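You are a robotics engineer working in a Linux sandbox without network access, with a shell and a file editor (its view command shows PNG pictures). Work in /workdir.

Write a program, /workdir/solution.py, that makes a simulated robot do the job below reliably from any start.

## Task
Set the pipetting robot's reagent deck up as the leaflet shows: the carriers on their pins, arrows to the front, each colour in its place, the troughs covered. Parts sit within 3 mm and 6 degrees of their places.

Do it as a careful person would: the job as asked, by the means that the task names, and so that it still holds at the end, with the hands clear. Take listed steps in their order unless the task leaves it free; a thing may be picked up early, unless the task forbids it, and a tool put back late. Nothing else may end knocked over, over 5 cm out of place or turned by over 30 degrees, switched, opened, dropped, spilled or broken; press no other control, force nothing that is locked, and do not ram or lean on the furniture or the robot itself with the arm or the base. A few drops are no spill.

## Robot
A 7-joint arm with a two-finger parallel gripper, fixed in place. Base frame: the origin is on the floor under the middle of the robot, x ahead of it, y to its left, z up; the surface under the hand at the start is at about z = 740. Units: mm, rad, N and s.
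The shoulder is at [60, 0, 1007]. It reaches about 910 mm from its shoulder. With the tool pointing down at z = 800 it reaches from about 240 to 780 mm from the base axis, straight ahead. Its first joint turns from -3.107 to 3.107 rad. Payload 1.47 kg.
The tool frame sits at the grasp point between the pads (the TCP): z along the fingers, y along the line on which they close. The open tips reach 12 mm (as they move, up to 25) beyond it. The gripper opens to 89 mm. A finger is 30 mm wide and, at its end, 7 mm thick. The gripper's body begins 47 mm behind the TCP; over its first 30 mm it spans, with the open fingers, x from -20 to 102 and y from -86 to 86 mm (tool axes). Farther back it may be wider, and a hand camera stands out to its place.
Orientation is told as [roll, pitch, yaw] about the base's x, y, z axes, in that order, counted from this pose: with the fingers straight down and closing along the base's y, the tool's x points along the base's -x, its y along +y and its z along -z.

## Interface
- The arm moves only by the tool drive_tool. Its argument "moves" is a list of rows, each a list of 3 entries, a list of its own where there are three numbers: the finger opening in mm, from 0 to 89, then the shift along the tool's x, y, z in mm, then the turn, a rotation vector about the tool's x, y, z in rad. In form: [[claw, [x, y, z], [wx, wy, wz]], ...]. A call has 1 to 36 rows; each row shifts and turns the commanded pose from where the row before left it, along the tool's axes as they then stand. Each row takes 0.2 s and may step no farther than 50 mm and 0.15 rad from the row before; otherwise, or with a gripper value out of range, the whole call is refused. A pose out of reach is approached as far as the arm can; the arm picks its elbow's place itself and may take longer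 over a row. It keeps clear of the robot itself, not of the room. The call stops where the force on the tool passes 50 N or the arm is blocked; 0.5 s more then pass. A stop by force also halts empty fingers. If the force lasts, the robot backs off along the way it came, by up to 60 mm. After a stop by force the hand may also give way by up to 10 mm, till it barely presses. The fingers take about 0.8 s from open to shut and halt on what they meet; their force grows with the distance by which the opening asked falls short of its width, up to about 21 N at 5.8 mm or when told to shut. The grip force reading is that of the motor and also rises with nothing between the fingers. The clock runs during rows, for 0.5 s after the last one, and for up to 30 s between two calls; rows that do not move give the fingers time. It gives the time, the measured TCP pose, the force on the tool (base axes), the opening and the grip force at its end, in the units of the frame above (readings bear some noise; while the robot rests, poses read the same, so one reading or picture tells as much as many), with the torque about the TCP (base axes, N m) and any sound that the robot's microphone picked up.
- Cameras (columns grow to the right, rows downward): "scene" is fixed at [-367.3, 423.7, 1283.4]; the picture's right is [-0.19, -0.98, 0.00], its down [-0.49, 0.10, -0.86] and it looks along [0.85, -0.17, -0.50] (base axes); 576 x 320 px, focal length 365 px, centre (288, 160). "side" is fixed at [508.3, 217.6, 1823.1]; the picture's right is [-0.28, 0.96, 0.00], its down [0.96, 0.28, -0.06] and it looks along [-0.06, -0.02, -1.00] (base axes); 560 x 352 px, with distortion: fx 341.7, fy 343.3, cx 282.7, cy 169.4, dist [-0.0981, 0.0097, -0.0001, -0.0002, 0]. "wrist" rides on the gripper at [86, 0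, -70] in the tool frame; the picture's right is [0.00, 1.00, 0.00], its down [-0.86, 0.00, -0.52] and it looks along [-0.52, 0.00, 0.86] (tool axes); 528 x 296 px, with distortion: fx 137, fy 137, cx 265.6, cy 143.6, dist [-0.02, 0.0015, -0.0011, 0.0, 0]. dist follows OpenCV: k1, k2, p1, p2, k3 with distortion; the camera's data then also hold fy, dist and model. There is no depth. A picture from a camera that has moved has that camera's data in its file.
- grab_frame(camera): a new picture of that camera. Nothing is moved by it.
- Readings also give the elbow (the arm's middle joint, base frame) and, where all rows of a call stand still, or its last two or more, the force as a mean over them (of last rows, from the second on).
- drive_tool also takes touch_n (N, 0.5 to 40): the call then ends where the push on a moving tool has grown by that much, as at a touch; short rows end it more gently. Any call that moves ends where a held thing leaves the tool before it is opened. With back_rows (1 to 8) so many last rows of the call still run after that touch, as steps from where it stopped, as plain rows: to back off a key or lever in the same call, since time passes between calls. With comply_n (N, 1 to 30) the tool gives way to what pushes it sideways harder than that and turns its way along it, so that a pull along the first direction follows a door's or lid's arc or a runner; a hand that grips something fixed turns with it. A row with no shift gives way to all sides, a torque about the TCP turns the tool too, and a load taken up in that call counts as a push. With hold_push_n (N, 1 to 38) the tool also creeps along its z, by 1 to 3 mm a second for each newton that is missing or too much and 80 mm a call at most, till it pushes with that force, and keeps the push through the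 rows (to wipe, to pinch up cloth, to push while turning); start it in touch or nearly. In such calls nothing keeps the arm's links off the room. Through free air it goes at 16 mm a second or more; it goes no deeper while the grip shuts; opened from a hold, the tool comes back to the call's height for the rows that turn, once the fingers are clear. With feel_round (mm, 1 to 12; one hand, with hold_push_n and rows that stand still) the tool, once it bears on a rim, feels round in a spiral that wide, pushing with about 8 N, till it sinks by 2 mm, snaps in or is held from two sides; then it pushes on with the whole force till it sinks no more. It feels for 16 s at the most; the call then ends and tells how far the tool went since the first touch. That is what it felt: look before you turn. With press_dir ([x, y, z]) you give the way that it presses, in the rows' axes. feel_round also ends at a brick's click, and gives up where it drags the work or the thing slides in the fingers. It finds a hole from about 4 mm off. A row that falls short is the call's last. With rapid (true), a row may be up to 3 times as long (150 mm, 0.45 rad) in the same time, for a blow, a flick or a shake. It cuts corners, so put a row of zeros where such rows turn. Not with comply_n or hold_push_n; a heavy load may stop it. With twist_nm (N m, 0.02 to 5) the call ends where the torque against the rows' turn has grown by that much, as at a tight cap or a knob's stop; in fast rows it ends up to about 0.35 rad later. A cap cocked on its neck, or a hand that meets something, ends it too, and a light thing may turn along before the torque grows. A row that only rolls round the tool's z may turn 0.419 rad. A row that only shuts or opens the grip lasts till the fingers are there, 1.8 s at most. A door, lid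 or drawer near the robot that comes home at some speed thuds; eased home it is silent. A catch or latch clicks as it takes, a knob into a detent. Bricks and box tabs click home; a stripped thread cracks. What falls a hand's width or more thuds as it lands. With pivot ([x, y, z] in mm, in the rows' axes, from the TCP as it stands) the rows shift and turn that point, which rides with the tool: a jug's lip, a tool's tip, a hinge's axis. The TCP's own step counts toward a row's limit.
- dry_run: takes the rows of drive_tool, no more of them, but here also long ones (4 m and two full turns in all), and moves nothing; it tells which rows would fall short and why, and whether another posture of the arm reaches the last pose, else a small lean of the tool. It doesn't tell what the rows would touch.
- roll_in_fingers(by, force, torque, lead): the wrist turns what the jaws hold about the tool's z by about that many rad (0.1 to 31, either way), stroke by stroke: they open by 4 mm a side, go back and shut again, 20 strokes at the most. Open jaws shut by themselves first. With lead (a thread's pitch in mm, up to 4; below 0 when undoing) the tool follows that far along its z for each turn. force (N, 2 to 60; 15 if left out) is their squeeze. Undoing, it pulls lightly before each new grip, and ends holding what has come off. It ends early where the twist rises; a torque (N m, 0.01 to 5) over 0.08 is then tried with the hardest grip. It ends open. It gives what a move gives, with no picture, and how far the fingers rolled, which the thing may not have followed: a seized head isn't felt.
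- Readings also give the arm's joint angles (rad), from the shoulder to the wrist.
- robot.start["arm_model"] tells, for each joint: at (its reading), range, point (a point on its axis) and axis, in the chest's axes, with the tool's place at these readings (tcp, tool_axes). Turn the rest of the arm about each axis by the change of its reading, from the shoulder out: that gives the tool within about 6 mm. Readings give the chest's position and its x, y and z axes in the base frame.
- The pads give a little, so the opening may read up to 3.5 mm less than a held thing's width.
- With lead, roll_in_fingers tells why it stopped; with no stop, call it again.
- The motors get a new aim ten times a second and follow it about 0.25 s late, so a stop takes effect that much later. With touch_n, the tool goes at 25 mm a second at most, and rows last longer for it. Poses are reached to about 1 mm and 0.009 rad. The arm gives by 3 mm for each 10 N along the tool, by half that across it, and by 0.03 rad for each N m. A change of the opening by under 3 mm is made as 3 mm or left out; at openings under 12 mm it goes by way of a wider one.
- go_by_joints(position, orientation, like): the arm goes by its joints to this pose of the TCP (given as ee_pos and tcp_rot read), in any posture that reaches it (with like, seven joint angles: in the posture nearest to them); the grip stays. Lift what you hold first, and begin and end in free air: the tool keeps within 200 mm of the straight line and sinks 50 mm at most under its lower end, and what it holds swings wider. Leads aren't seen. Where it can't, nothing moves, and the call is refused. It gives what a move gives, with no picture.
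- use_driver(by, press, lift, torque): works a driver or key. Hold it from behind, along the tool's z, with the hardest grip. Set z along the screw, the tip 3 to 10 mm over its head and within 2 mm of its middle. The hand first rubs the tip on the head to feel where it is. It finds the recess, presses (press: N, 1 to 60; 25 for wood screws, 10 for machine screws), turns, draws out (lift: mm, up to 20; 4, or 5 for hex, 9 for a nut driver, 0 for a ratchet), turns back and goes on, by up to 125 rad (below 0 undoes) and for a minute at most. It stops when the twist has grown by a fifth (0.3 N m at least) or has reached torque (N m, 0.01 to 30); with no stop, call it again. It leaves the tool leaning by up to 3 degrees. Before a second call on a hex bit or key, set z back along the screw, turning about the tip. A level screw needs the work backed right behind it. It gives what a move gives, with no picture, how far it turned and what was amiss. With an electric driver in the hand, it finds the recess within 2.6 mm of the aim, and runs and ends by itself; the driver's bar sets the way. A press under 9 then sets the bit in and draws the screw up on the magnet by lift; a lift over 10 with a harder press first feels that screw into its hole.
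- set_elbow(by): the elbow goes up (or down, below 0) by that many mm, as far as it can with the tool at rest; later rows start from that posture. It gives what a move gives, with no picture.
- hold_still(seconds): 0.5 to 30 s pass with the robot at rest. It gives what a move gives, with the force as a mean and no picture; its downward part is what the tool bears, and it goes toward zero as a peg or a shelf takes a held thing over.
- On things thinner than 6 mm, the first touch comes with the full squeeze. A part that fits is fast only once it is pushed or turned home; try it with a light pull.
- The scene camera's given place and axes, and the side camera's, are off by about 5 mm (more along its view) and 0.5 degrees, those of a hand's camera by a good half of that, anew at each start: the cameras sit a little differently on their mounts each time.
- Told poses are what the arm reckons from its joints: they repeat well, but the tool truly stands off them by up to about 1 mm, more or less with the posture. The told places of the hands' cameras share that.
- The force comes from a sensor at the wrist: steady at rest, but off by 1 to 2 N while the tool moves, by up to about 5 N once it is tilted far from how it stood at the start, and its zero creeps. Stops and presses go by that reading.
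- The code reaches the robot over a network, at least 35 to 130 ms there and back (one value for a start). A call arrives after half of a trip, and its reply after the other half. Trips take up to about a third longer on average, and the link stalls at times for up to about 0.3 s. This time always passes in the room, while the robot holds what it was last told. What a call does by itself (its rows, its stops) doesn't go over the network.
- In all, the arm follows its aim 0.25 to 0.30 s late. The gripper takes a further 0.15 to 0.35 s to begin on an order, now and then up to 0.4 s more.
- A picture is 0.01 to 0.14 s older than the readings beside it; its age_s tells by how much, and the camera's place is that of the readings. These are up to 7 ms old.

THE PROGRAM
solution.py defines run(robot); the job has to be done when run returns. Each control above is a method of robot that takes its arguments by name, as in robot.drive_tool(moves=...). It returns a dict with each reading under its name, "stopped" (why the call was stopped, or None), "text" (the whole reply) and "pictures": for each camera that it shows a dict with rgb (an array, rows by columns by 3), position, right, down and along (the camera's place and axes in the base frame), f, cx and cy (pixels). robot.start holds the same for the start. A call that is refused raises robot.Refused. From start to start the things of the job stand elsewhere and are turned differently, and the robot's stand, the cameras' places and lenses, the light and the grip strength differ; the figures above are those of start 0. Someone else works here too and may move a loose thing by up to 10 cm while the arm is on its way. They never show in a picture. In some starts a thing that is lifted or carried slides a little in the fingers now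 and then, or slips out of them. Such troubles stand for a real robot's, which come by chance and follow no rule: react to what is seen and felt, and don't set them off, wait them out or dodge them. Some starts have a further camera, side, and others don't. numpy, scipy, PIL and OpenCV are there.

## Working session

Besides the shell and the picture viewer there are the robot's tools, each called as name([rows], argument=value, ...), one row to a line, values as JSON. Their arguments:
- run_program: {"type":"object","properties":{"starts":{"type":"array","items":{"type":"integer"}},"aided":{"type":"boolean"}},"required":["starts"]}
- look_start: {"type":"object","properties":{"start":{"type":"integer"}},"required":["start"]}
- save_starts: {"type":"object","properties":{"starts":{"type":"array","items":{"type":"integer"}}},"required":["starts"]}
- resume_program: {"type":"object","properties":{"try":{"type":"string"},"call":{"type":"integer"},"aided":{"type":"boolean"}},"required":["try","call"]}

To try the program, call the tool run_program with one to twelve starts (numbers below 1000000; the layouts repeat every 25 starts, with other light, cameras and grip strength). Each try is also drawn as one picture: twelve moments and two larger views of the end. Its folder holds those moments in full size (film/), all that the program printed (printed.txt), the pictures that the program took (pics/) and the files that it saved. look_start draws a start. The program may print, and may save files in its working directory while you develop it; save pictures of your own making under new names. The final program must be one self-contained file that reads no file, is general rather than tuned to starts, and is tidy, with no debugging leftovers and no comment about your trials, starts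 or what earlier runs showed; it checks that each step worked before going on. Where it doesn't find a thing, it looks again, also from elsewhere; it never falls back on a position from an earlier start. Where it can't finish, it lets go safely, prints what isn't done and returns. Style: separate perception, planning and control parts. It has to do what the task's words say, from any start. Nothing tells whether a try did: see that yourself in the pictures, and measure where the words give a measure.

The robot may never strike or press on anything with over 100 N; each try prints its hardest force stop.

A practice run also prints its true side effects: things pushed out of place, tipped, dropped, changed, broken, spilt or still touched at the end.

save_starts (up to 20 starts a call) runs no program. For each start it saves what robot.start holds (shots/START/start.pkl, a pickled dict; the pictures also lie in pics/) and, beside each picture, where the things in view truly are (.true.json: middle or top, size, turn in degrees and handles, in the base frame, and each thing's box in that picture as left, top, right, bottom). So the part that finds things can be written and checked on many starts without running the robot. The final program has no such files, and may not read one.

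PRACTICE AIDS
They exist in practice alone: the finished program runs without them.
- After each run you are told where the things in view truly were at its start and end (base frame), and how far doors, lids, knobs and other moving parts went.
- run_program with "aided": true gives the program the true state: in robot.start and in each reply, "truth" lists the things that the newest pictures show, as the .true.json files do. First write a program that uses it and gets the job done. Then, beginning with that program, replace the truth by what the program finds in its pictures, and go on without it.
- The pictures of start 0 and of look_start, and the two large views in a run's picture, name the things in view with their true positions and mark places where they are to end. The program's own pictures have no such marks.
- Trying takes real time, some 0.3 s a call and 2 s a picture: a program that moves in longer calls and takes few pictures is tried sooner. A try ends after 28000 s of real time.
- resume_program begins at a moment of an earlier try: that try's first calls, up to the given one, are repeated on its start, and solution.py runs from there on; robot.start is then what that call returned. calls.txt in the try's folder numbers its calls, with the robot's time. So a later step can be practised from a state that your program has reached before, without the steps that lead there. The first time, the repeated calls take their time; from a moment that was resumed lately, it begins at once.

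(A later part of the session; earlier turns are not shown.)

View /workdir/v/end.png

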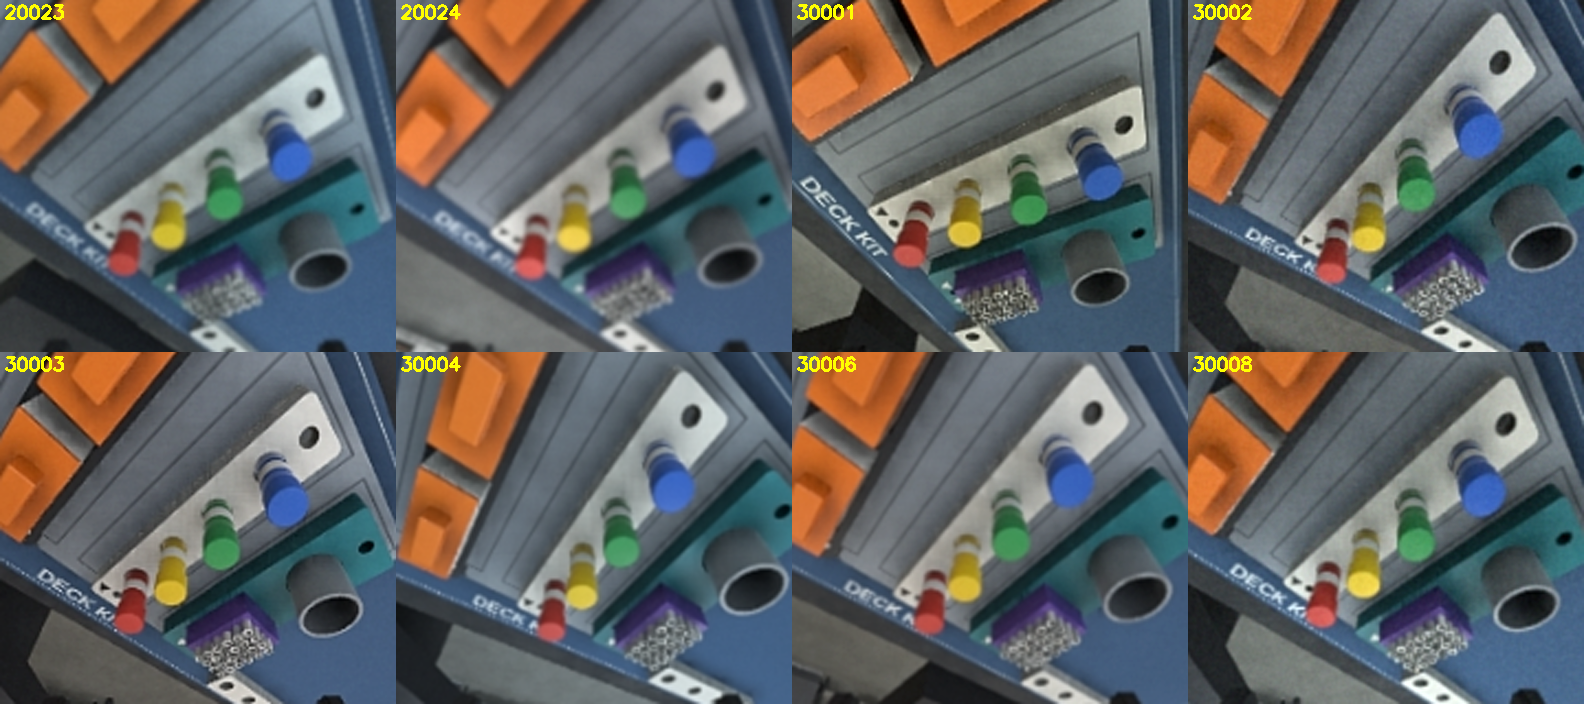

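```bash
cd /workdir && ls runs/038_start20024 && wc -l runs/038_start20024/calls.txt && tail -n 90 runs/038_start20024/calls.txt | cut -c1-220; grep -n "the grip missed" solution.py
```

```text
calls.txt
film
film.png
pics
printed.txt
solution.py
425 runs/038_start20024/calls.txt
336 819.4 s drive_tool
337 819.5 s grab_frame
338 823.8 s drive_tool
339 825.4 s drive_tool
340 827.1 s drive_tool
341 828.7 s drive_tool
342 831.0 s drive_tool
343 834.2 s drive_tool
344 834.3 s grab_frame
345 838.6 s drive_tool
346 838.7 s grab_frame
347 844.8 s drive_tool
348 845.0 s grab_frame
349 849.4 s drive_tool
350 849.5 s grab_frame
351 854.0 s drive_tool
352 856.0 s drive_tool
353 858.3 s drive_tool
354 858.4 s grab_frame
355 863.2 s drive_tool
356 863.4 s grab_frame
357 865.1 s drive_tool
358 867.0 s drive_tool
359 870.4 s drive_tool
360 870.6 s grab_frame
361 874.8 s drive_tool
362 876.0 s drive_tool
363 877.8 s drive_tool
364 879.6 s drive_tool
365 881.1 s drive_tool
366 883.2 s drive_tool
367 885.2 s drive_tool
368 885.4 s grab_frame
369 889.0 s drive_tool
370 889.1 s grab_frame
371 894.5 s drive_tool
372 894.7 s grab_frame
373 898.9 s drive_tool
374 899.0 s grab_frame
375 901.9 s drive_tool
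376 903.7 s drive_tool
377 906.4 s drive_tool
378 906.5 s grab_frame
379 910.3 s drive_tool
380 910.4 s grab_frame
381 912.3 s drive_tool
382 914.2 s drive_tool
383 917.5 s drive_tool
384 917.6 s grab_frame
385 921.8 s drive_tool
386 923.7 s drive_tool
387 925.3 s drive_tool
388 926.9 s drive_tool
389 928.7 s drive_tool
390 932.0 s drive_tool
391 932.1 s grab_frame
392 936.3 s drive_tool
393 936.4 s grab_frame
394 942.0 s drive_tool
395 942.2 s grab_frame
396 948.8 s drive_tool
397 948.9 s grab_frame
398 954.4 s drive_tool
399 956.2 s drive_tool
400 964.1 s drive_tool
401 965.6 s drive_tool
402 965.7 s grab_frame
403 969.6 s drive_tool
404 969.7 s grab_frame
405 971.6 s drive_tool
406 973.4 s drive_tool
407 978.3 s drive_tool
408 978.5 s grab_frame
409 982.0 s drive_tool
410 984.2 s drive_tool
411 985.8 s drive_tool
412 987.5 s drive_tool
413 989.0 s drive_tool
414 990.8 s drive_tool
415 993.2 s drive_tool
416 993.4 s grab_frame
417 997.5 s drive_tool
418 997.6 s grab_frame
419 1001.5 s drive_tool
420 1001.6 s grab_frame
421 1007.2 s drive_tool
422 1007.3 s grab_frame
423 1011.6 s drive_tool
424 1011.8 s grab_frame
425 1019.5 s drive_tool
1744:            raise Setback("the grip missed")
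```

```bash
cd /workdir && sed -n 1660,1912p solution.py
```

```text
                self.survey([part], rounds=2)
                if part.pose is None:
                    break
            spot = part.middle
            views = self.views_of(carry(part.pose, part.shape.corners), reach, [(0.9, -0.2), (-0.9, -0.2)])
            if not bench.find(part, views, spot):
                views = self.views_of(spot[None], 240, [(-1.5, 0), (0, 0.2), (1.5, 0)], views)
                if not bench.find(part, views, spot, 2.5 * NUDGE, effort=4):
                    part.pose = None
            elif norm(part.middle - spot) < 60:
                if abs(part.pose[2, 2]) < 0.3:
                    views = self.end_views(part, reach, views)
                    bench.find(part, views, part.middle)
                self.check_neighbours(part, views)
                return views
        raise Setback("I cannot find it")

    def end_views(self, part, reach, taken):
        """Add pictures of a lying part's top and foot, which tell the one from the other."""
        turn = np.arctan2(part.pose[1, 2], part.pose[0, 2]) - self.planner.bearing(part.middle)
        wishes = [(wrap(turn), -0.5), (wrap(turn + np.pi), -0.5)]
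        return self.views_of(carry(part.pose, part.shape.corners), reach, wishes, taken)

    def check_neighbours(self, part, views):
        """Check the loose parts that the pictures show round a part; tell whether they lie as before."""
        bench, unchanged = self.bench, True
        for other in bench.parts:
            if other is part or other.pose is None or other.is_seated or norm(other.middle - part.middle) > 220:
                continue
            witnesses, before = [view for view in views if bench.is_in_sight(other, view)], other.middle
            if witnesses and not bench.is_there(other, witnesses):
                bench.find(other, views, before)
                unchanged &= norm(other.middle - before) < 10
        return unchanged


class Handler:
    """Moves one part: grips it, carries it, lowers it under force watch and lets go."""

    def __init__(self, scout, part, may_seat):
        self.scout, self.arm, self.bench, self.planner = scout, scout.arm, scout.bench, scout.planner
        self.part, self.may_seat, self.room = part, may_seat, Room(scout.bench, part)
        self.plan = self.planner.transfer(self.room, part, may_seat)
        self.source, self.is_askew = part.pose, False

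    def move(self, views):
        self.approach(views)
        try:
            self.grip()
            self.deliver()
        finally:
            self.arm.set_opening(max(opening_for(self.plan.width), self.arm.opening + 6))
            self.withdraw()

    def withdraw(self):
        self.arm.follow([self.arm.aim @ pose((0, 0, -APPROACH))], step=15)

    def approach(self, views):
        """Stop short of the part, make sure that nothing has moved, close in and look once more."""
        arm, bench, part, plan = self.arm, self.bench, self.part, self.plan
        if not self.scout.go(Room(bench), plan.pick @ pose((0, 0, -APPROACH)), opening_for(plan.width, plan.twist)):
            self.planner.failures.append(plan.pick)
            raise Setback("the hand did not get there")
        view = self.scout.look()
        if not (bench.is_there(part, [view]) and self.scout.check_neighbours(part, [view])):
            raise Setback("things have moved")
        self.source = refine(part, part.pose, views + [view], bench.solids(part), bench.ground(part), (2, 1.5))
        part.pose, plan.pick = self.source, self.source @ inverse(part.pose) @ plan.pick
        arrived = arm.follow([plan.pick @ pose((0, 0, -0.8 * APPROACH)), plan.pick], step=4.5, touch_n=5)
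        if not (arrived and bench.is_there(part, [self.scout.look()])):
            self.planner.failures.append(plan.pick)
            self.withdraw()
            raise Setback("it is not between the fingers" if arrived else "the fingers met something")

    def grip(self):
        """Shut the fingers.  A part that they fail to swing in line is held askew, and is only parked."""
        arm, plan = self.arm, self.plan
        arm.set_opening(0)
        if plan.twist and plan.width + 1 < arm.opening < opening_for(plan.width, plan.twist) - 5:
            plan.grip, plan.width = inverse(self.source) @ arm.pose, arm.opening + 3
            self.is_askew, self.may_seat = True, False
            self.retarget()
        if not self.is_holding():
            self.planner.failures.append(plan.pick)
            raise Setback("the grip missed")

    @property
    def held(self):
        """Where the part is if it has not shifted in the fingers."""
        return self.arm.pose @ inverse(self.plan.grip)

    def is_holding(self):
        narrowest = 6 if self.is_askew else self.plan.width - 3.8
        return narrowest < self.arm.opening < self.plan.width + 2.5

    def follow(self, path, **options):
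        """Move with the part in hand; tell whether the end of the path was reached."""
        arrived = self.arm.follow(path, **options)
        self.part.pose = self.held
        if not self.is_holding():
            self.part.pose = settle(self.part.shape, self.held[None], self.bench.floor)[0]
            raise Setback("it slipped out of the fingers")
        return arrived

    def deliver(self):
        """Bring the held part to its target; failing that to a free spot, or back to its source."""
        misfits = 0
        for _ in range(8):
            self.follow([shifted(self.arm.aim, 20 * Z)], step=5, touch_n=15)
            if misfits >= 2:
                self.may_seat, misfits = False, 0
                self.retarget()
            if not self.carry_over():
                misfits += 1
            elif (tool := self.measure()) is None:
                misfits += 0.5
            elif self.lower(tool):
                return
            else:
                misfits += 1
        self.follow([shifted(self.arm.aim, -200 * Z)], step=4, touch_n=5)
        raise Setback("it does not go down into place")

    def carry_over(self):
        """Take the part to just above its target; tell whether it got there."""
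        plan = self.plan
        above = shifted(plan.target @ plan.grip, ABOVE * Z)
        points = np.vstack([hand_points(plan.width), carry(inverse(plan.grip), self.part.shape.corners)])
        path = [above] if self.is_over(above) else self.planner.route(self.room, self.arm.aim, above, points)
        return path is not None and self.follow(path)

    def is_over(self, tool):
        return norm((tool - self.arm.aim)[:2, 3]) < 15 and norm(turn_between(tool, self.arm.aim)) < 0.15

    def measure(self):
        """Look how the part sits in the fingers and where its place is; give the tool's pose
        for putting it there, or None if the hand has to go elsewhere first.
        """
        plan, part, view = self.plan, self.part, self.scout.look()
        held = self.bench.in_hand(part, self.held, view)
        held = self.held if held is None else held
        plan.grip, target = inverse(held) @ view.tool, plan.target
        if plan.is_seat:
            target = self.bench.seat_as_seen(part, view, held) @ inverse(self.bench.goal(part)) @ target
        tool = target @ plan.grip
        if not self.planner.can_hold(self.room, tool, plan.width):
            self.retarget()
            return None
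        return tool if self.is_over(tool) else None

    def retarget(self):
        """Choose anew where the held part goes; back to its source if there is no other spot."""
        plan = self.planner.put_down(self.room, self.part, self.plan, self.may_seat)
        self.plan = plan or Transfer(0, self.plan.grip, self.plan.width, self.source, False)

    def lower(self, tool):
        """Lower the part till it bears; tell whether it went far enough down to be let go.

        Where it does not bear at the expected height, it goes on down slowly.  Where it meets the chamfer
        of its place, it goes in at the next push.  On the rim the hand feels round.
        """
        def height():
            return self.arm.pose[2, 3] - tool[2, 3]

        depth = self.part.depth
        arrived = self.follow([shifted(tool, (ABOVE - 10) * Z), shifted(tool, -1.5 * Z)], step=3.2, touch_n=7)
        if arrived and height() < -0.5:
            self.follow([shifted(self.arm.aim, -25 * Z)], step=1.5, touch_n=3)
        if not self.plan.is_seat:
            return height() < 20
        for force in (7, 10):
            if 2 < height() < depth + 6:
                self.follow([shifted(self.arm.aim, -(height() + 1.5) * Z)], step=3.2, touch_n=force)
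        if depth / 2 < height() < depth + 6:
            self.arm.feel_in(5, 10)
            self.part.pose = self.held
        return height() < depth / 2


def clear_away(scout, parts):
    """Move the first of the parts that can be gripped to a free spot; tell whether there was one."""
    for part in parts:
        views = scout.locate(part)
        handler = Handler(scout, part, may_seat=False)
        if handler.plan is not None:
            handler.move(views)
            scout.locate(part)
            return True
    return False


def set_in(scout, part):
    """Bring a part to its place, by way of other spots if need be, and see that it sits there."""
    bench, planner = scout.bench, scout.planner
    for attempt in range(TRIES):
        try:
            if attempt % 5 == 4:
                inspect(scout)
                if not part.can_be_seated:
                    return
                scout.survey([other for other in bench.parts if not other.is_seated], rounds=1)
            views = scout.locate(part)
            if distance(part.pose, bench.goal(part)) < 15:
                bench.track_plate(views)
            part.is_seated = bench.is_home(part, part.pose)
            if part.is_seated:
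                part.pose = bench.goal(part)
                return
            if clear_away(scout, planner.in_the_way(part, bench.goal(part), 12)):
                continue
            handler = Handler(scout, part, may_seat=True)
            if handler.plan is not None:
                handler.move(views)
            elif not clear_away(scout, planner.in_the_way(part, part.pose, 70)):
                print(f"{part.name}: there is no way to grip it")
                return
        except Setback as setback:
            print(f"{part.name}: {setback}")
            if part.pose is None:
                return


def inspect(scout):
    """Look at the deck from three sides, and strike out the parts that do not show in their places."""
    bench = scout.bench
    views = scout.views_of(carry(bench.deck, [(0, 0, 50)]), 190, [(-1.3, 0.1), (0, 0.2), (1.3, 0.1)])
    for part in reversed(bench.parts):
        if part.is_seated and not any(other.is_seated and other.bearer is part for other in bench.parts):
            part.is_seated = bench.find(part, views, part.middle, 20) and bench.is_home(part, part.pose)
            if part.is_seated:
                part.pose = bench.goal(part)


def run(robot):
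    arm, bench = Arm(robot), Bench()
    camera = inverse(arm.pose) @ View(robot.start["pictures"]["wrist"], arm.pose, arm.opening).told
    scout = Scout(arm, bench, Planner(Kinematics(robot.start), bench, camera))
    views = scout.find_deck()
    if views is None:
        print("Not done: I cannot find the deck.")
        return
    scout.find_leaflet(views)
    scout.survey(bench.parts, views)
    for _ in range(3):
        for part in scout.planner.order():
            if not part.is_seated and part.can_be_seated:
                set_in(scout, part)
        inspect(scout)
        if all(part.is_seated for part in bench.parts):
            break
    arm.follow([shifted(arm.aim, 50 * Z)])
    missing = [part.name for part in bench.parts if not part.is_seated]
    print("Not in place: " + ", ".join(missing) if missing else "The deck is set up.")
```

```bash
cd /workdir && sed -n 270,336p runs/038_start20024/calls.txt | awk '{printf "%s:%s ", $1, substr($4,1,1)} END{print ""}'; ls runs/038_start20024/pics | grep png | tail -n 45 | tr '\n' ' '
```

```text
270:d 271:g 272:g 273:d 274:g 275:d 276:g 277:d 278:g 279:d 280:d 281:d 282:g 283:d 284:g 285:d 286:d 287:d 288:g 289:d 290:d 291:d 292:d 293:d 294:d 295:d 296:g 297:d 298:g 299:d 300:g 301:d 302:g 303:d 304:d 305:d 306:g 307:d 308:g 309:d 310:d 311:d 312:g 313:d 314:d 315:d 316:d 317:d 318:d 319:g 320:d 321:g 322:d 323:g 324:d 325:d 326:g 327:d 328:d 329:d 330:d 331:g 332:d 333:g 334:d 335:d 336:d 
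317_wrist.png 319_wrist.png 323_wrist.png 325_wrist.png 330_wrist.png 338_wrist.png 340_wrist.png 342_wrist.png 344_wrist.png 349_wrist.png 351_wrist.png 355_wrist.png 362_wrist.png 364_wrist.png 367_wrist.png 370_wrist.png 375_wrist.png 378_wrist.png 382_wrist.png 389_wrist.png 391_wrist.png 393_wrist.png 395_wrist.png 400_wrist.png 402_wrist.png 406_wrist.png 414_wrist.png 416_wrist.png 418_wrist.png 420_wrist.png 425_wrist.png 427_wrist.png 431_wrist.png 438_wrist.png 440_wrist.png 442_wrist.png 444_wrist.png 450_wrist.png 452_wrist.png 456_wrist.png 464_wrist.png 466_wrist.png 468_wrist.png 471_wrist.png 473_wrist.png 
```

```bash
cd /workdir && python3 - <<'E'
import cv2, glob, numpy as np, os
fs=sorted(glob.glob('runs/038_start20024/pics/*_wrist.png'))
fs=[f for f in fs if 300<=int(os.path.basename(f)[:3])<=420]
ims=[]
for f in fs:
    im=cv2.imread(f); im=cv2.resize(im,None,fx=.62,fy=.62,interpolation=cv2.INTER_AREA)
    cv2.putText(im,os.path.basename(f)[:3],(3,14),0,.5,(0,255,255),1); ims.append(im)
while len(ims)%5: ims.append(np.zeros_like(ims[0]))
cv2.imwrite('v/m24.png',np.vstack([np.hstack(ims[i:i+5]) for i in range(0,len(ims),5)]))
E
```

```text
(no output)
```

View /workdir/v/m24.png

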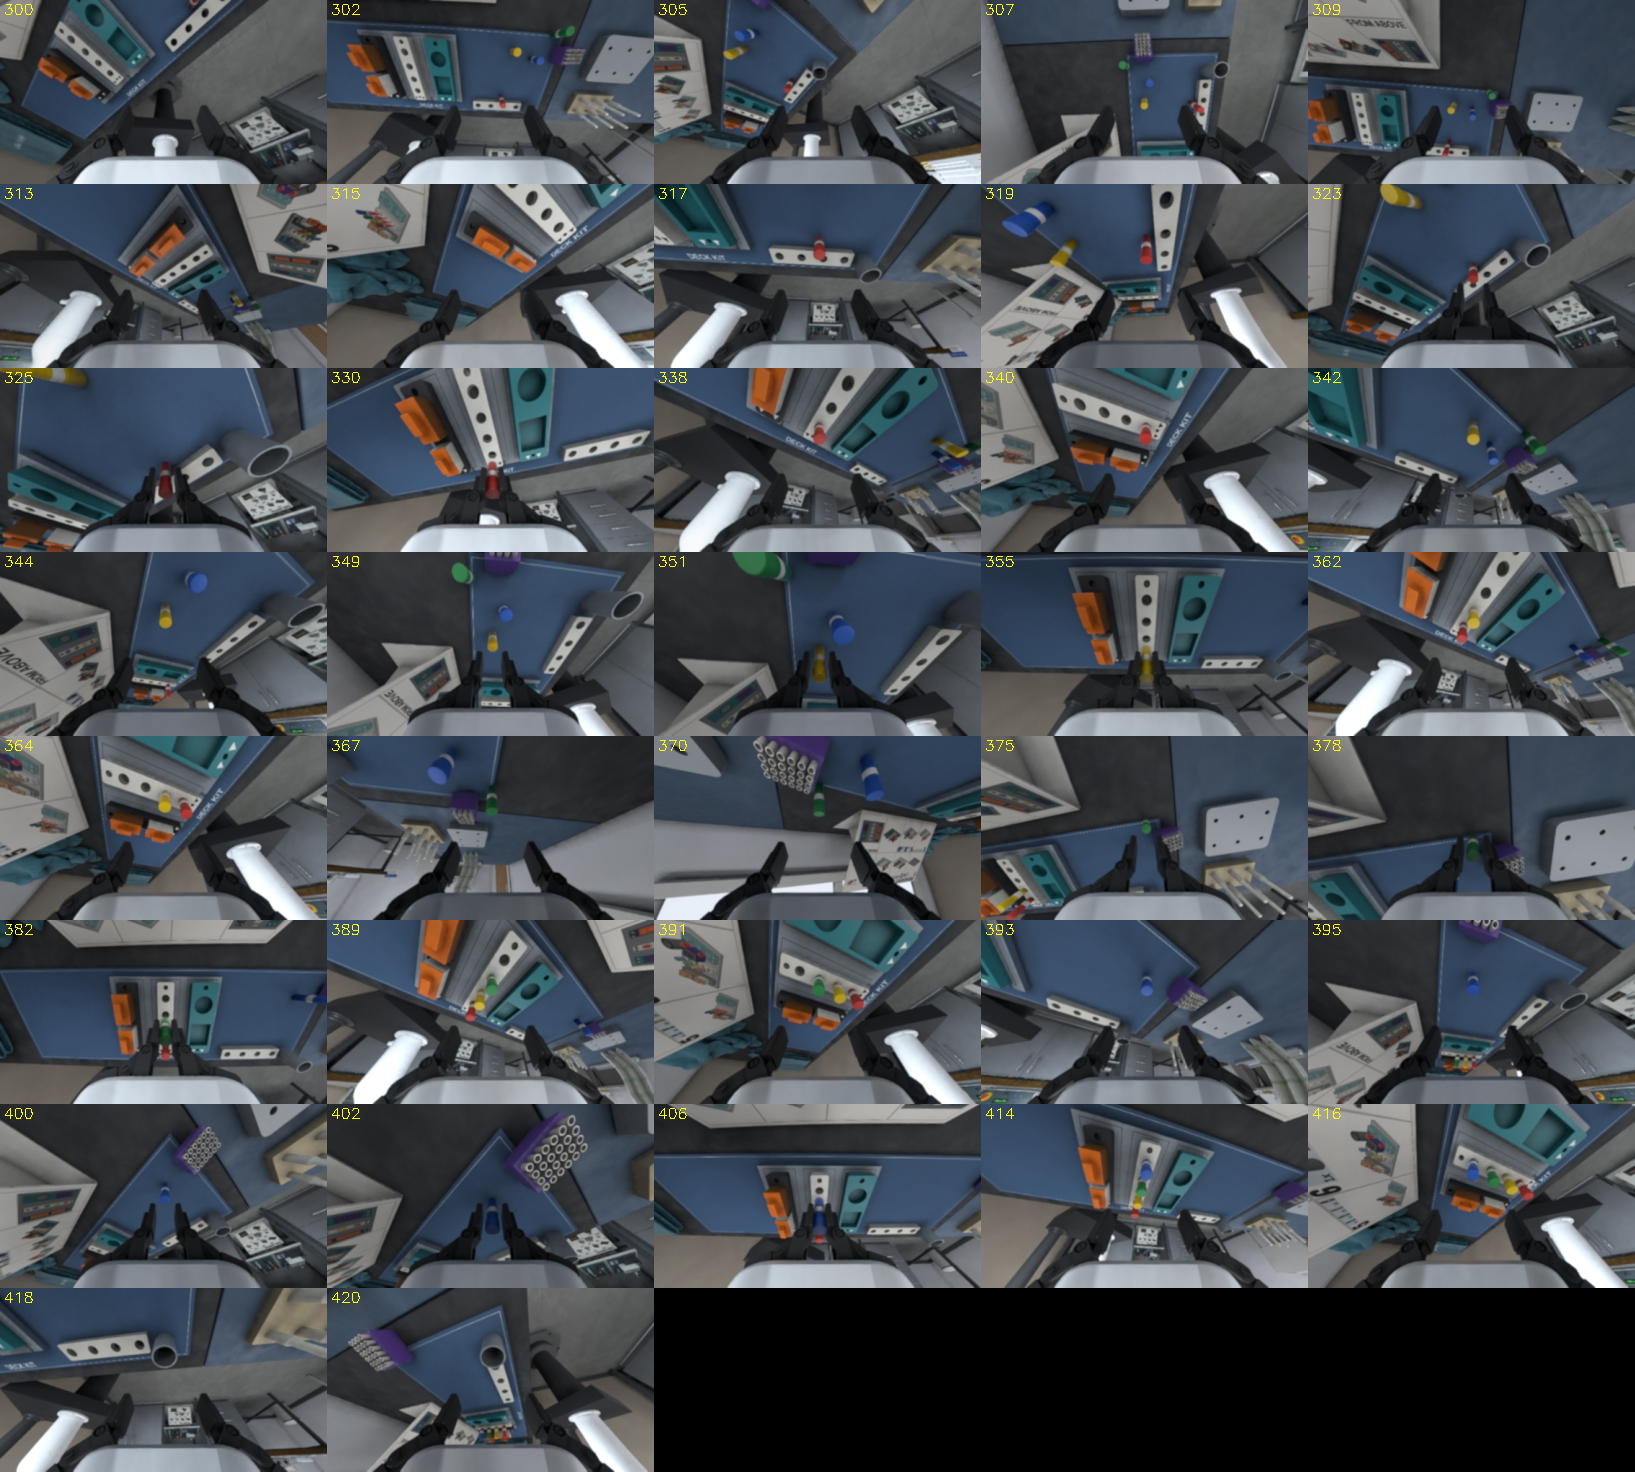

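```bash
cd /workdir && python3 - <<'E'
import cv2, glob, numpy as np, os
fs=sorted(glob.glob('runs/038_start20024/pics/*_wrist.png'))
fs=[f for f in fs if 185<=int(os.path.basename(f)[:3])<=300]
ims=[]
for f in fs:
    im=cv2.imread(f); im=cv2.resize(im,None,fx=.62,fy=.62,interpolation=cv2.INTER_AREA)
    cv2.putText(im,os.path.basename(f)[:3],(3,14),0,.5,(0,255,255),1); ims.append(im)
while len(ims)%5: ims.append(np.zeros_like(ims[0]))
cv2.imwrite('v/m24b.png',np.vstack([np.hstack(ims[i:i+5]) for i in range(0,len(ims),5)]))
E
```

```text
(no output)
```

View /workdir/v/m24b.png

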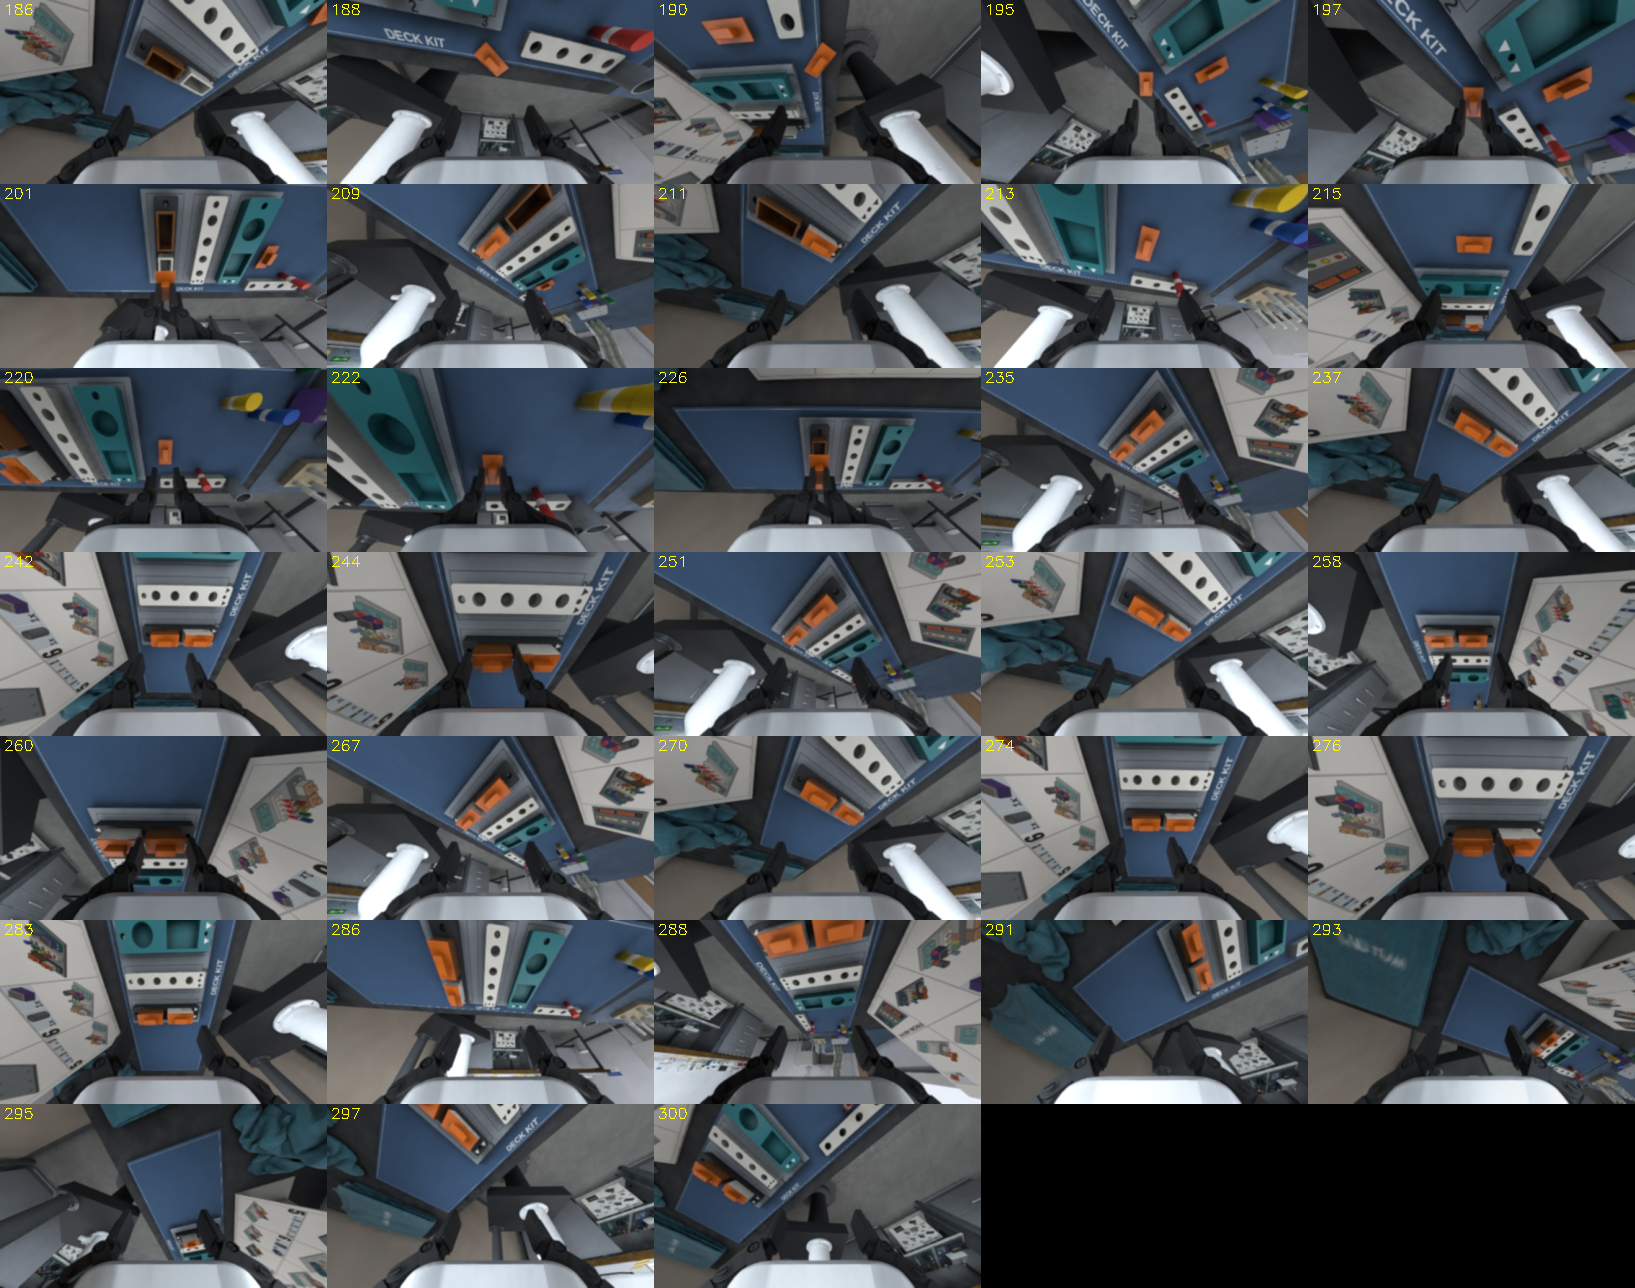

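```bash
cd /workdir && ls *.py *.sh src && python3 - <<'E'
import cv2, numpy as np
ims=[]
for n in (235,237,242,244,251,253,267,270,283,286,313,315):
    im=cv2.imread(f'runs/038_start20024/pics/{n:03d}_wrist.png')
    hsv=cv2.cvtColor(im,cv2.COLOR_BGR2HSV)
    m=((hsv[...,0]<16)&(hsv[...,0]>5)&(hsv[...,1]>170)&(hsv[...,2]>90)).astype(np.uint8)
    k,lab,st,c=cv2.connectedComponentsWithStats(m)
    i=1+np.argmax(st[1:,4]); x,y=c[i].astype(int)
    im=cv2.copyMakeBorder(im,60,60,60,60,0)
    cr=cv2.resize(im[y+10:y+110,x+10:x+110],None,fx=4,fy=4,interpolation=cv2.INTER_CUBIC)
    cv2.putText(cr,str(n),(3,18),0,.6,(0,255,255),2); ims.append(cr)
cv2.imwrite('v/m24c.png',np.vstack([np.hstack(ims[i:i+4]) for i in range(0,12,4)]))
E
grep -n "def is_home" -A22 solution.py; grep -n "    def find" -A48 solution.py | sed -n 1,140p
```

```text
build.sh
c3.py
ck.py
col.py
dev.py
ds.py
dv.py
ed.py
endm.py
exlib.py
final.py
final.sh
ih.py
ih.sh
ihs.py
ihv.py
ins.py
k1.py
lf.py
lf2.py
lf3.py
lib.py
lib_old.py
m1.py
m2.py
mc.py
meas.py
mem.py
mk_ih.py
mv.py
note.py
p1.py
p10.py
p11.py
p2.py
p3.py
p4.py
p5.py
p6.py
p7.py
p8.py
p9.py
q1.py
q10.py
q11.py
q12.py
q13.py
q14.py
q15.py
q16.py
q17.py
q18.py
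q19.py
q2.py
q20.py
q21.py
q22.py
q23.py
q24.py
q25.py
q26.py
q27.py
q28.py
q29.py
q3.py
q30.py
q31.py
q32.py
q33.py
q34.py
q35.py
q4.py
q5.py
q6.py
q7.py
q8.py
q9.py
r1.py
r2.py
r3.sh
reh.py
rl.py
sab.py
show.sh
sm.py
solution.py
solution_016.py
solution_final_a.py
solution_final_b.py
solution_final_c.py
sv.py
t1.py
t2.py
t3.py
t4.py
t5.py
t6.py
t7.py
t8.py
t9.py
tab.py
tb.sh
tg.sh
tight.py
tum.py
x1.py

src:
a_head.py
b_geom.py
c_kit.py
d_body.py
e_perception.py
f_planning.py
g_control.py
h_job.py
967:    def is_home(self, part, T):
968-        """Whether a part with this pose sits in its place."""
969-        off = inverse(self.goal(part)) @ T
970-        turn = abs(wrap(np.arctan2(off[1, 0], off[0, 0]) * part.symmetry)) / max(1, part.symmetry)
971-        is_in_line = max(tilt(off), turn) < min(0.09, 5 / part.shape.size.max())
972-        return is_in_line and norm(off[:2, 3]) < 4 and abs(off[2, 3]) < 2.3
973-
974-    def _find_standing(self, shape, colour, views, table, region):
975-        """The pose of a large thing that stands on the bench with its front to the robot, or None."""
976-        found = search(shape, colour, [UPRIGHT], views, lambda p: np.full(p.shape[:-1], table), region, 8000, self.rng)
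977-        if not found:
978-            return None
979-        found = [T if inverse(T)[1, 3] < 0 else T @ spin(Z * np.pi) for T in found]
980-        found = np.array([fit(shape, T, views, [20, 20, 0, 0, 0, 0.1], reaches=(6, 4, 3, 2)) for T in found])
981-        colour, edge, shown = matches(shape, found, views, 1)
982-        best = np.argmax(colour * edge)
983-        return found[best] if colour[best] > 0.35 and edge[best] > 0.3 and shown[best] > 40 else None
984-
985-    def find_deck(self, views):
986-        deck = self._find_standing(self.board, "plate", views, TABLE, lambda p: norm(p[..., :2]) < 900)
987-        if deck is not None:
988-            self._lay_deck(deck)
989-        return deck is not None
985:    def find_deck(self, views):
986-        deck = self._find_standing(self.board, "plate", views, TABLE, lambda p: norm(p[..., :2]) < 900)
987-        if deck is not None:
988-            self._lay_deck(deck)
989-        return deck is not None
990-
991:    def find_leaflet(self, views):
992-        def is_behind_board(points):
993-            return carry(inverse(self.deck), points)[..., 1] > 120
994-
995-        self.leaflet = self._find_standing(self.sheet, "white", views, self.deck[2, 3], is_behind_board)
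996-        return self.leaflet is not None
997-
998-    def calibrate(self, views):
999-        """Fit the camera's mount and white balance to views of the deck plate from several sides."""
1000-        target = deck_shape(with_rack=True)
1001-        deck, self.mount = fit(target, self.deck, views, [10, 10, 1, 0.005, 0.005, 0.03],
1002-                               reaches=(8, 6, 4, 3, 2, 1.5, 1.5), mount=np.eye(4))
1003-        self._lay_deck(pose(deck[:3, 3], Z * np.arctan2(deck[1, 0], deck[0, 0])))
1004-        skin = self.plate.skin["plate"]
1005-        points = carry(self.deck, skin[skin[:, 1, 2] > 0.9, 0])
1006-        self.white = np.median(np.vstack([view.colours_at(points) for view in views]), axis=0)
1007-        for view in views:
1008-            view.correct(self.mount, self.white)
1009-        return shows(target, self.deck, views, [])
1010-
1011-    def _best_fit(self, part, views, near, radius, effort):
1012-        """The pose that fits best among those found by search, the last one known and the part's place."""
1013-        def region(points):
1014-            x, y, _ = np.moveaxis(carry(inverse(self.deck), points), -1, 0)
1015-            inside = (abs(x) < 580) & (y > -230) & (y < 400)
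1016-            return inside if near is None else inside & (norm((points - near)[..., :2]) < radius)
1017-
1018-        def worth(T):
1019-            """Parts mostly lie level, mostly where they were, and not sunk into the ground."""
1020-            colour, edge, shown = judge(part.shape, T, views, solids)
1021-            corners = carry(T, part.shape.corners)
1022-            is_sunk = corners[:, 2].min() < ground(corners).min() - 4
1023-            has_stayed = part.pose is not None and norm(carry(T, part.shape.middle) - part.middle) < 25
1024-            odds = (0.8 if level(part, T)[1] > 0.01 else 1) * (1.25 if has_stayed else 1) * (0.6 if is_sunk else 1)
1025-            return colour * (edge + 0.05) * np.sqrt(shown) * odds
1026-
1027-        def fine_worth(T):
1028-            """A carrier on end shows little of its pockets, so it is taken to face as it did."""
1029-            is_on_end = part.symmetry > 0 and abs(T[2, 1]) > 0.9
1030-            is_as_before = part.pose is not None and norm(turn_between(T, part.pose)) < 0.5
1031-            return worth(T) * closeness(part.shape, T, views, solids) * (1.4 if is_on_end and is_as_before else 1)
1032-
1033-        solids, ground = self.solids(part), self.ground(part)
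1034-        found = search(part.shape, part.colour, part.stances, views, ground, region, 3000 * effort, self.rng)[:3]
1035-        found += [] if part.pose is None else [part.pose]
1036-        best = max((refine(part, T, views, solids, ground) for T in found), key=worth, default=None)
1037-        if best is not None:
1038-            flipped = [refine(part, best @ flip, views, solids, ground) for flip in part.flips]
1039-            best = max([best] + flipped, key=fine_worth)
--
1047:    def find(self, part, views, near=None, radius=NUDGE, effort=1):
1048-        """Search for a part near a point, or all over the bench, and note its pose if it is found."""
1049-        best = self._best_fit(part, views, near, radius, effort) if views else None
1050-        if best is None or not shows(part.shape, best, views, self.solids(part)):
1051-            return False
1052-        part.pose = best
1053-        return True
1054-
1055-    def is_there(self, part, views):
1056-        """Whether a part lies where it was last seen, for all that the pictures show of that spot.
1057-
1058-        In the hand's shade it may have lost its colour; crisp edges then bear it out alone.
1059-        """
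1060-        def is_near(T, within):
1061-            return T is not None and norm(carry(T, part.shape.middle) - part.middle) < within
1062-
1063-        solids = self.solids(part)
1064-        if judge(part.shape, part.pose, views, solids)[2] < 1.5 * ENOUGH[2]:
1065-            return True
1066-        slack = [4, 4, 0.5, 0.01, 0.01, 0.03 * bool(part.symmetry)]
1067-        seen = fit(part.shape, part.pose, views, slack, solids, (3, 2, 1.5))
1068-        has_edges = judge(part.shape, seen, views, solids)[1] > ENOUGH[1]
1069-        is_crisp = has_edges and closeness(part.shape, seen, views, solids) > CRISP
1070-        if shows(part.shape, seen, views, solids, 1.15) or is_crisp:
1071-            return is_near(seen, 4.5)
1072-        best = self._best_fit(part, views, part.middle, NUDGE, 1)
1073-        return is_near(best, 9) and shows(part.shape, best, views, solids, LENIENT)
1074-
1075-    def is_in_sight(self, part, view):
1076-        points = carry(part.pose, part.shape.corners)
1077-        return norm(points.mean(0) - view.eye) < 300 and view.sees(points, self.solids(part)).mean() > 0.7
1078-
1079-    def in_hand(self, part, expected, view):
1080-        """The pose of a held part, which can only have sunk or swung between the pads; None if unseen.
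1081-
1082-        The edges that run from pad to pad tell most, since shade blurs those beside the pads.
1083-        """
1084-        def merits(guesses, blur):
1085-            colour, edge, shown = matches(crossbars, guesses, [view], blur, 1, pads)
1086-            return colour * (edge + 0.1) * np.sqrt(np.minimum(shown / 20, 1.2))
1087-
1088-        shape, tool = part.shape, view.tool
1089-        crossbars = shape.with_edges_along(tool[:3, 1] @ expected[:3, :3])
1090-        pads = [solid.moved(tool) for solid in finger_solids(view.opening - 3)]
1091-        drops, swings = np.array(list(itertools.product(np.arange(-6, 24, 1.5), np.arange(-12, 13) * 0.05))).T
1092-        pivot, down = tool @ pose((0, 0, tip_reach(view.opening) - 10)), unit(-tool[2, :3] * [1, 0, 1])
1093-        guesses = pivot @ poses(np.outer(drops, down), matrices(np.outer(swings, Y))) @ inverse(pivot) @ expected
1094-        odds = np.where(swings == 0, 1, 0.8 / (1 + (swings / 0.3) ** 2)) / (1 + (drops / 30) ** 2)
1095-        scores = odds * merits(guesses, 1.2)
--
1615:    def find_deck(self):
1616-        """Find the deck from above, and once more from nearer; give the views that calibrate the camera."""
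1617-        bench, overviews = self.bench, []
1618-        bearing = self.planner.bearing(self.arm.pose[:3, 3])
1619-        for turn in (0, 0.6, -0.6, 1.2, -1.2):
1620-            overviews.append(self.overview(bearing + turn, 400, 0.2))
1621-            if bench.find_deck(overviews):
1622-                overviews.append(self.overview(self.planner.bearing(bench.deck[:3, 3]), 340, 0.45))
1623-                views = self.deck_views() if bench.find_deck(overviews) else []
1624-                if len(views) > 2 and bench.calibrate(views):
1625-                    return views
1626-        return None
1627-
1628:    def find_leaflet(self, views):
1629-        """Find the leaflet's stand, so that the hand can keep clear of it."""
1630-        if not self.bench.find_leaflet(views):
1631-            spot = carry(self.bench.deck, [(0, 140, 60)])
1632-            self.bench.find_leaflet(self.views_of(spot, 300, [(0.5, 0.3), (-0.5, 0.3)], views))
1633-
1634-    def deck_views(self):
1635-        deck, room, views = self.bench.deck, Room(self.bench), []
1636-        back = np.arctan2(deck[1, 1], deck[0, 1])
1637-        side = 1 if wrap(self.planner.bearing(deck[:3, 3]) - back) > 0 else -1
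1638-        for *place, heading, lean in CALIBRATION:
1639-            views += self.look_from(room, tool_pose(carry(deck, place), back + side * heading, lean))
1640-        return views
1641-
1642-    def survey(self, parts, views=(), rounds=3):
1643-        """Look all over the bench for the parts, from other sides each round till all are found."""
1644-        bench, views = self.bench, list(views)
1645-        missing = sorted(parts, key=lambda part: part.colour in DULL)
1646-        for count in range(rounds):
1647-            for i, spot in enumerate(SURVEY):
1648-                turn = bench.rng.uniform(-1.5, 1.5) if count else 0.7 * (i % 3 - 1)
```

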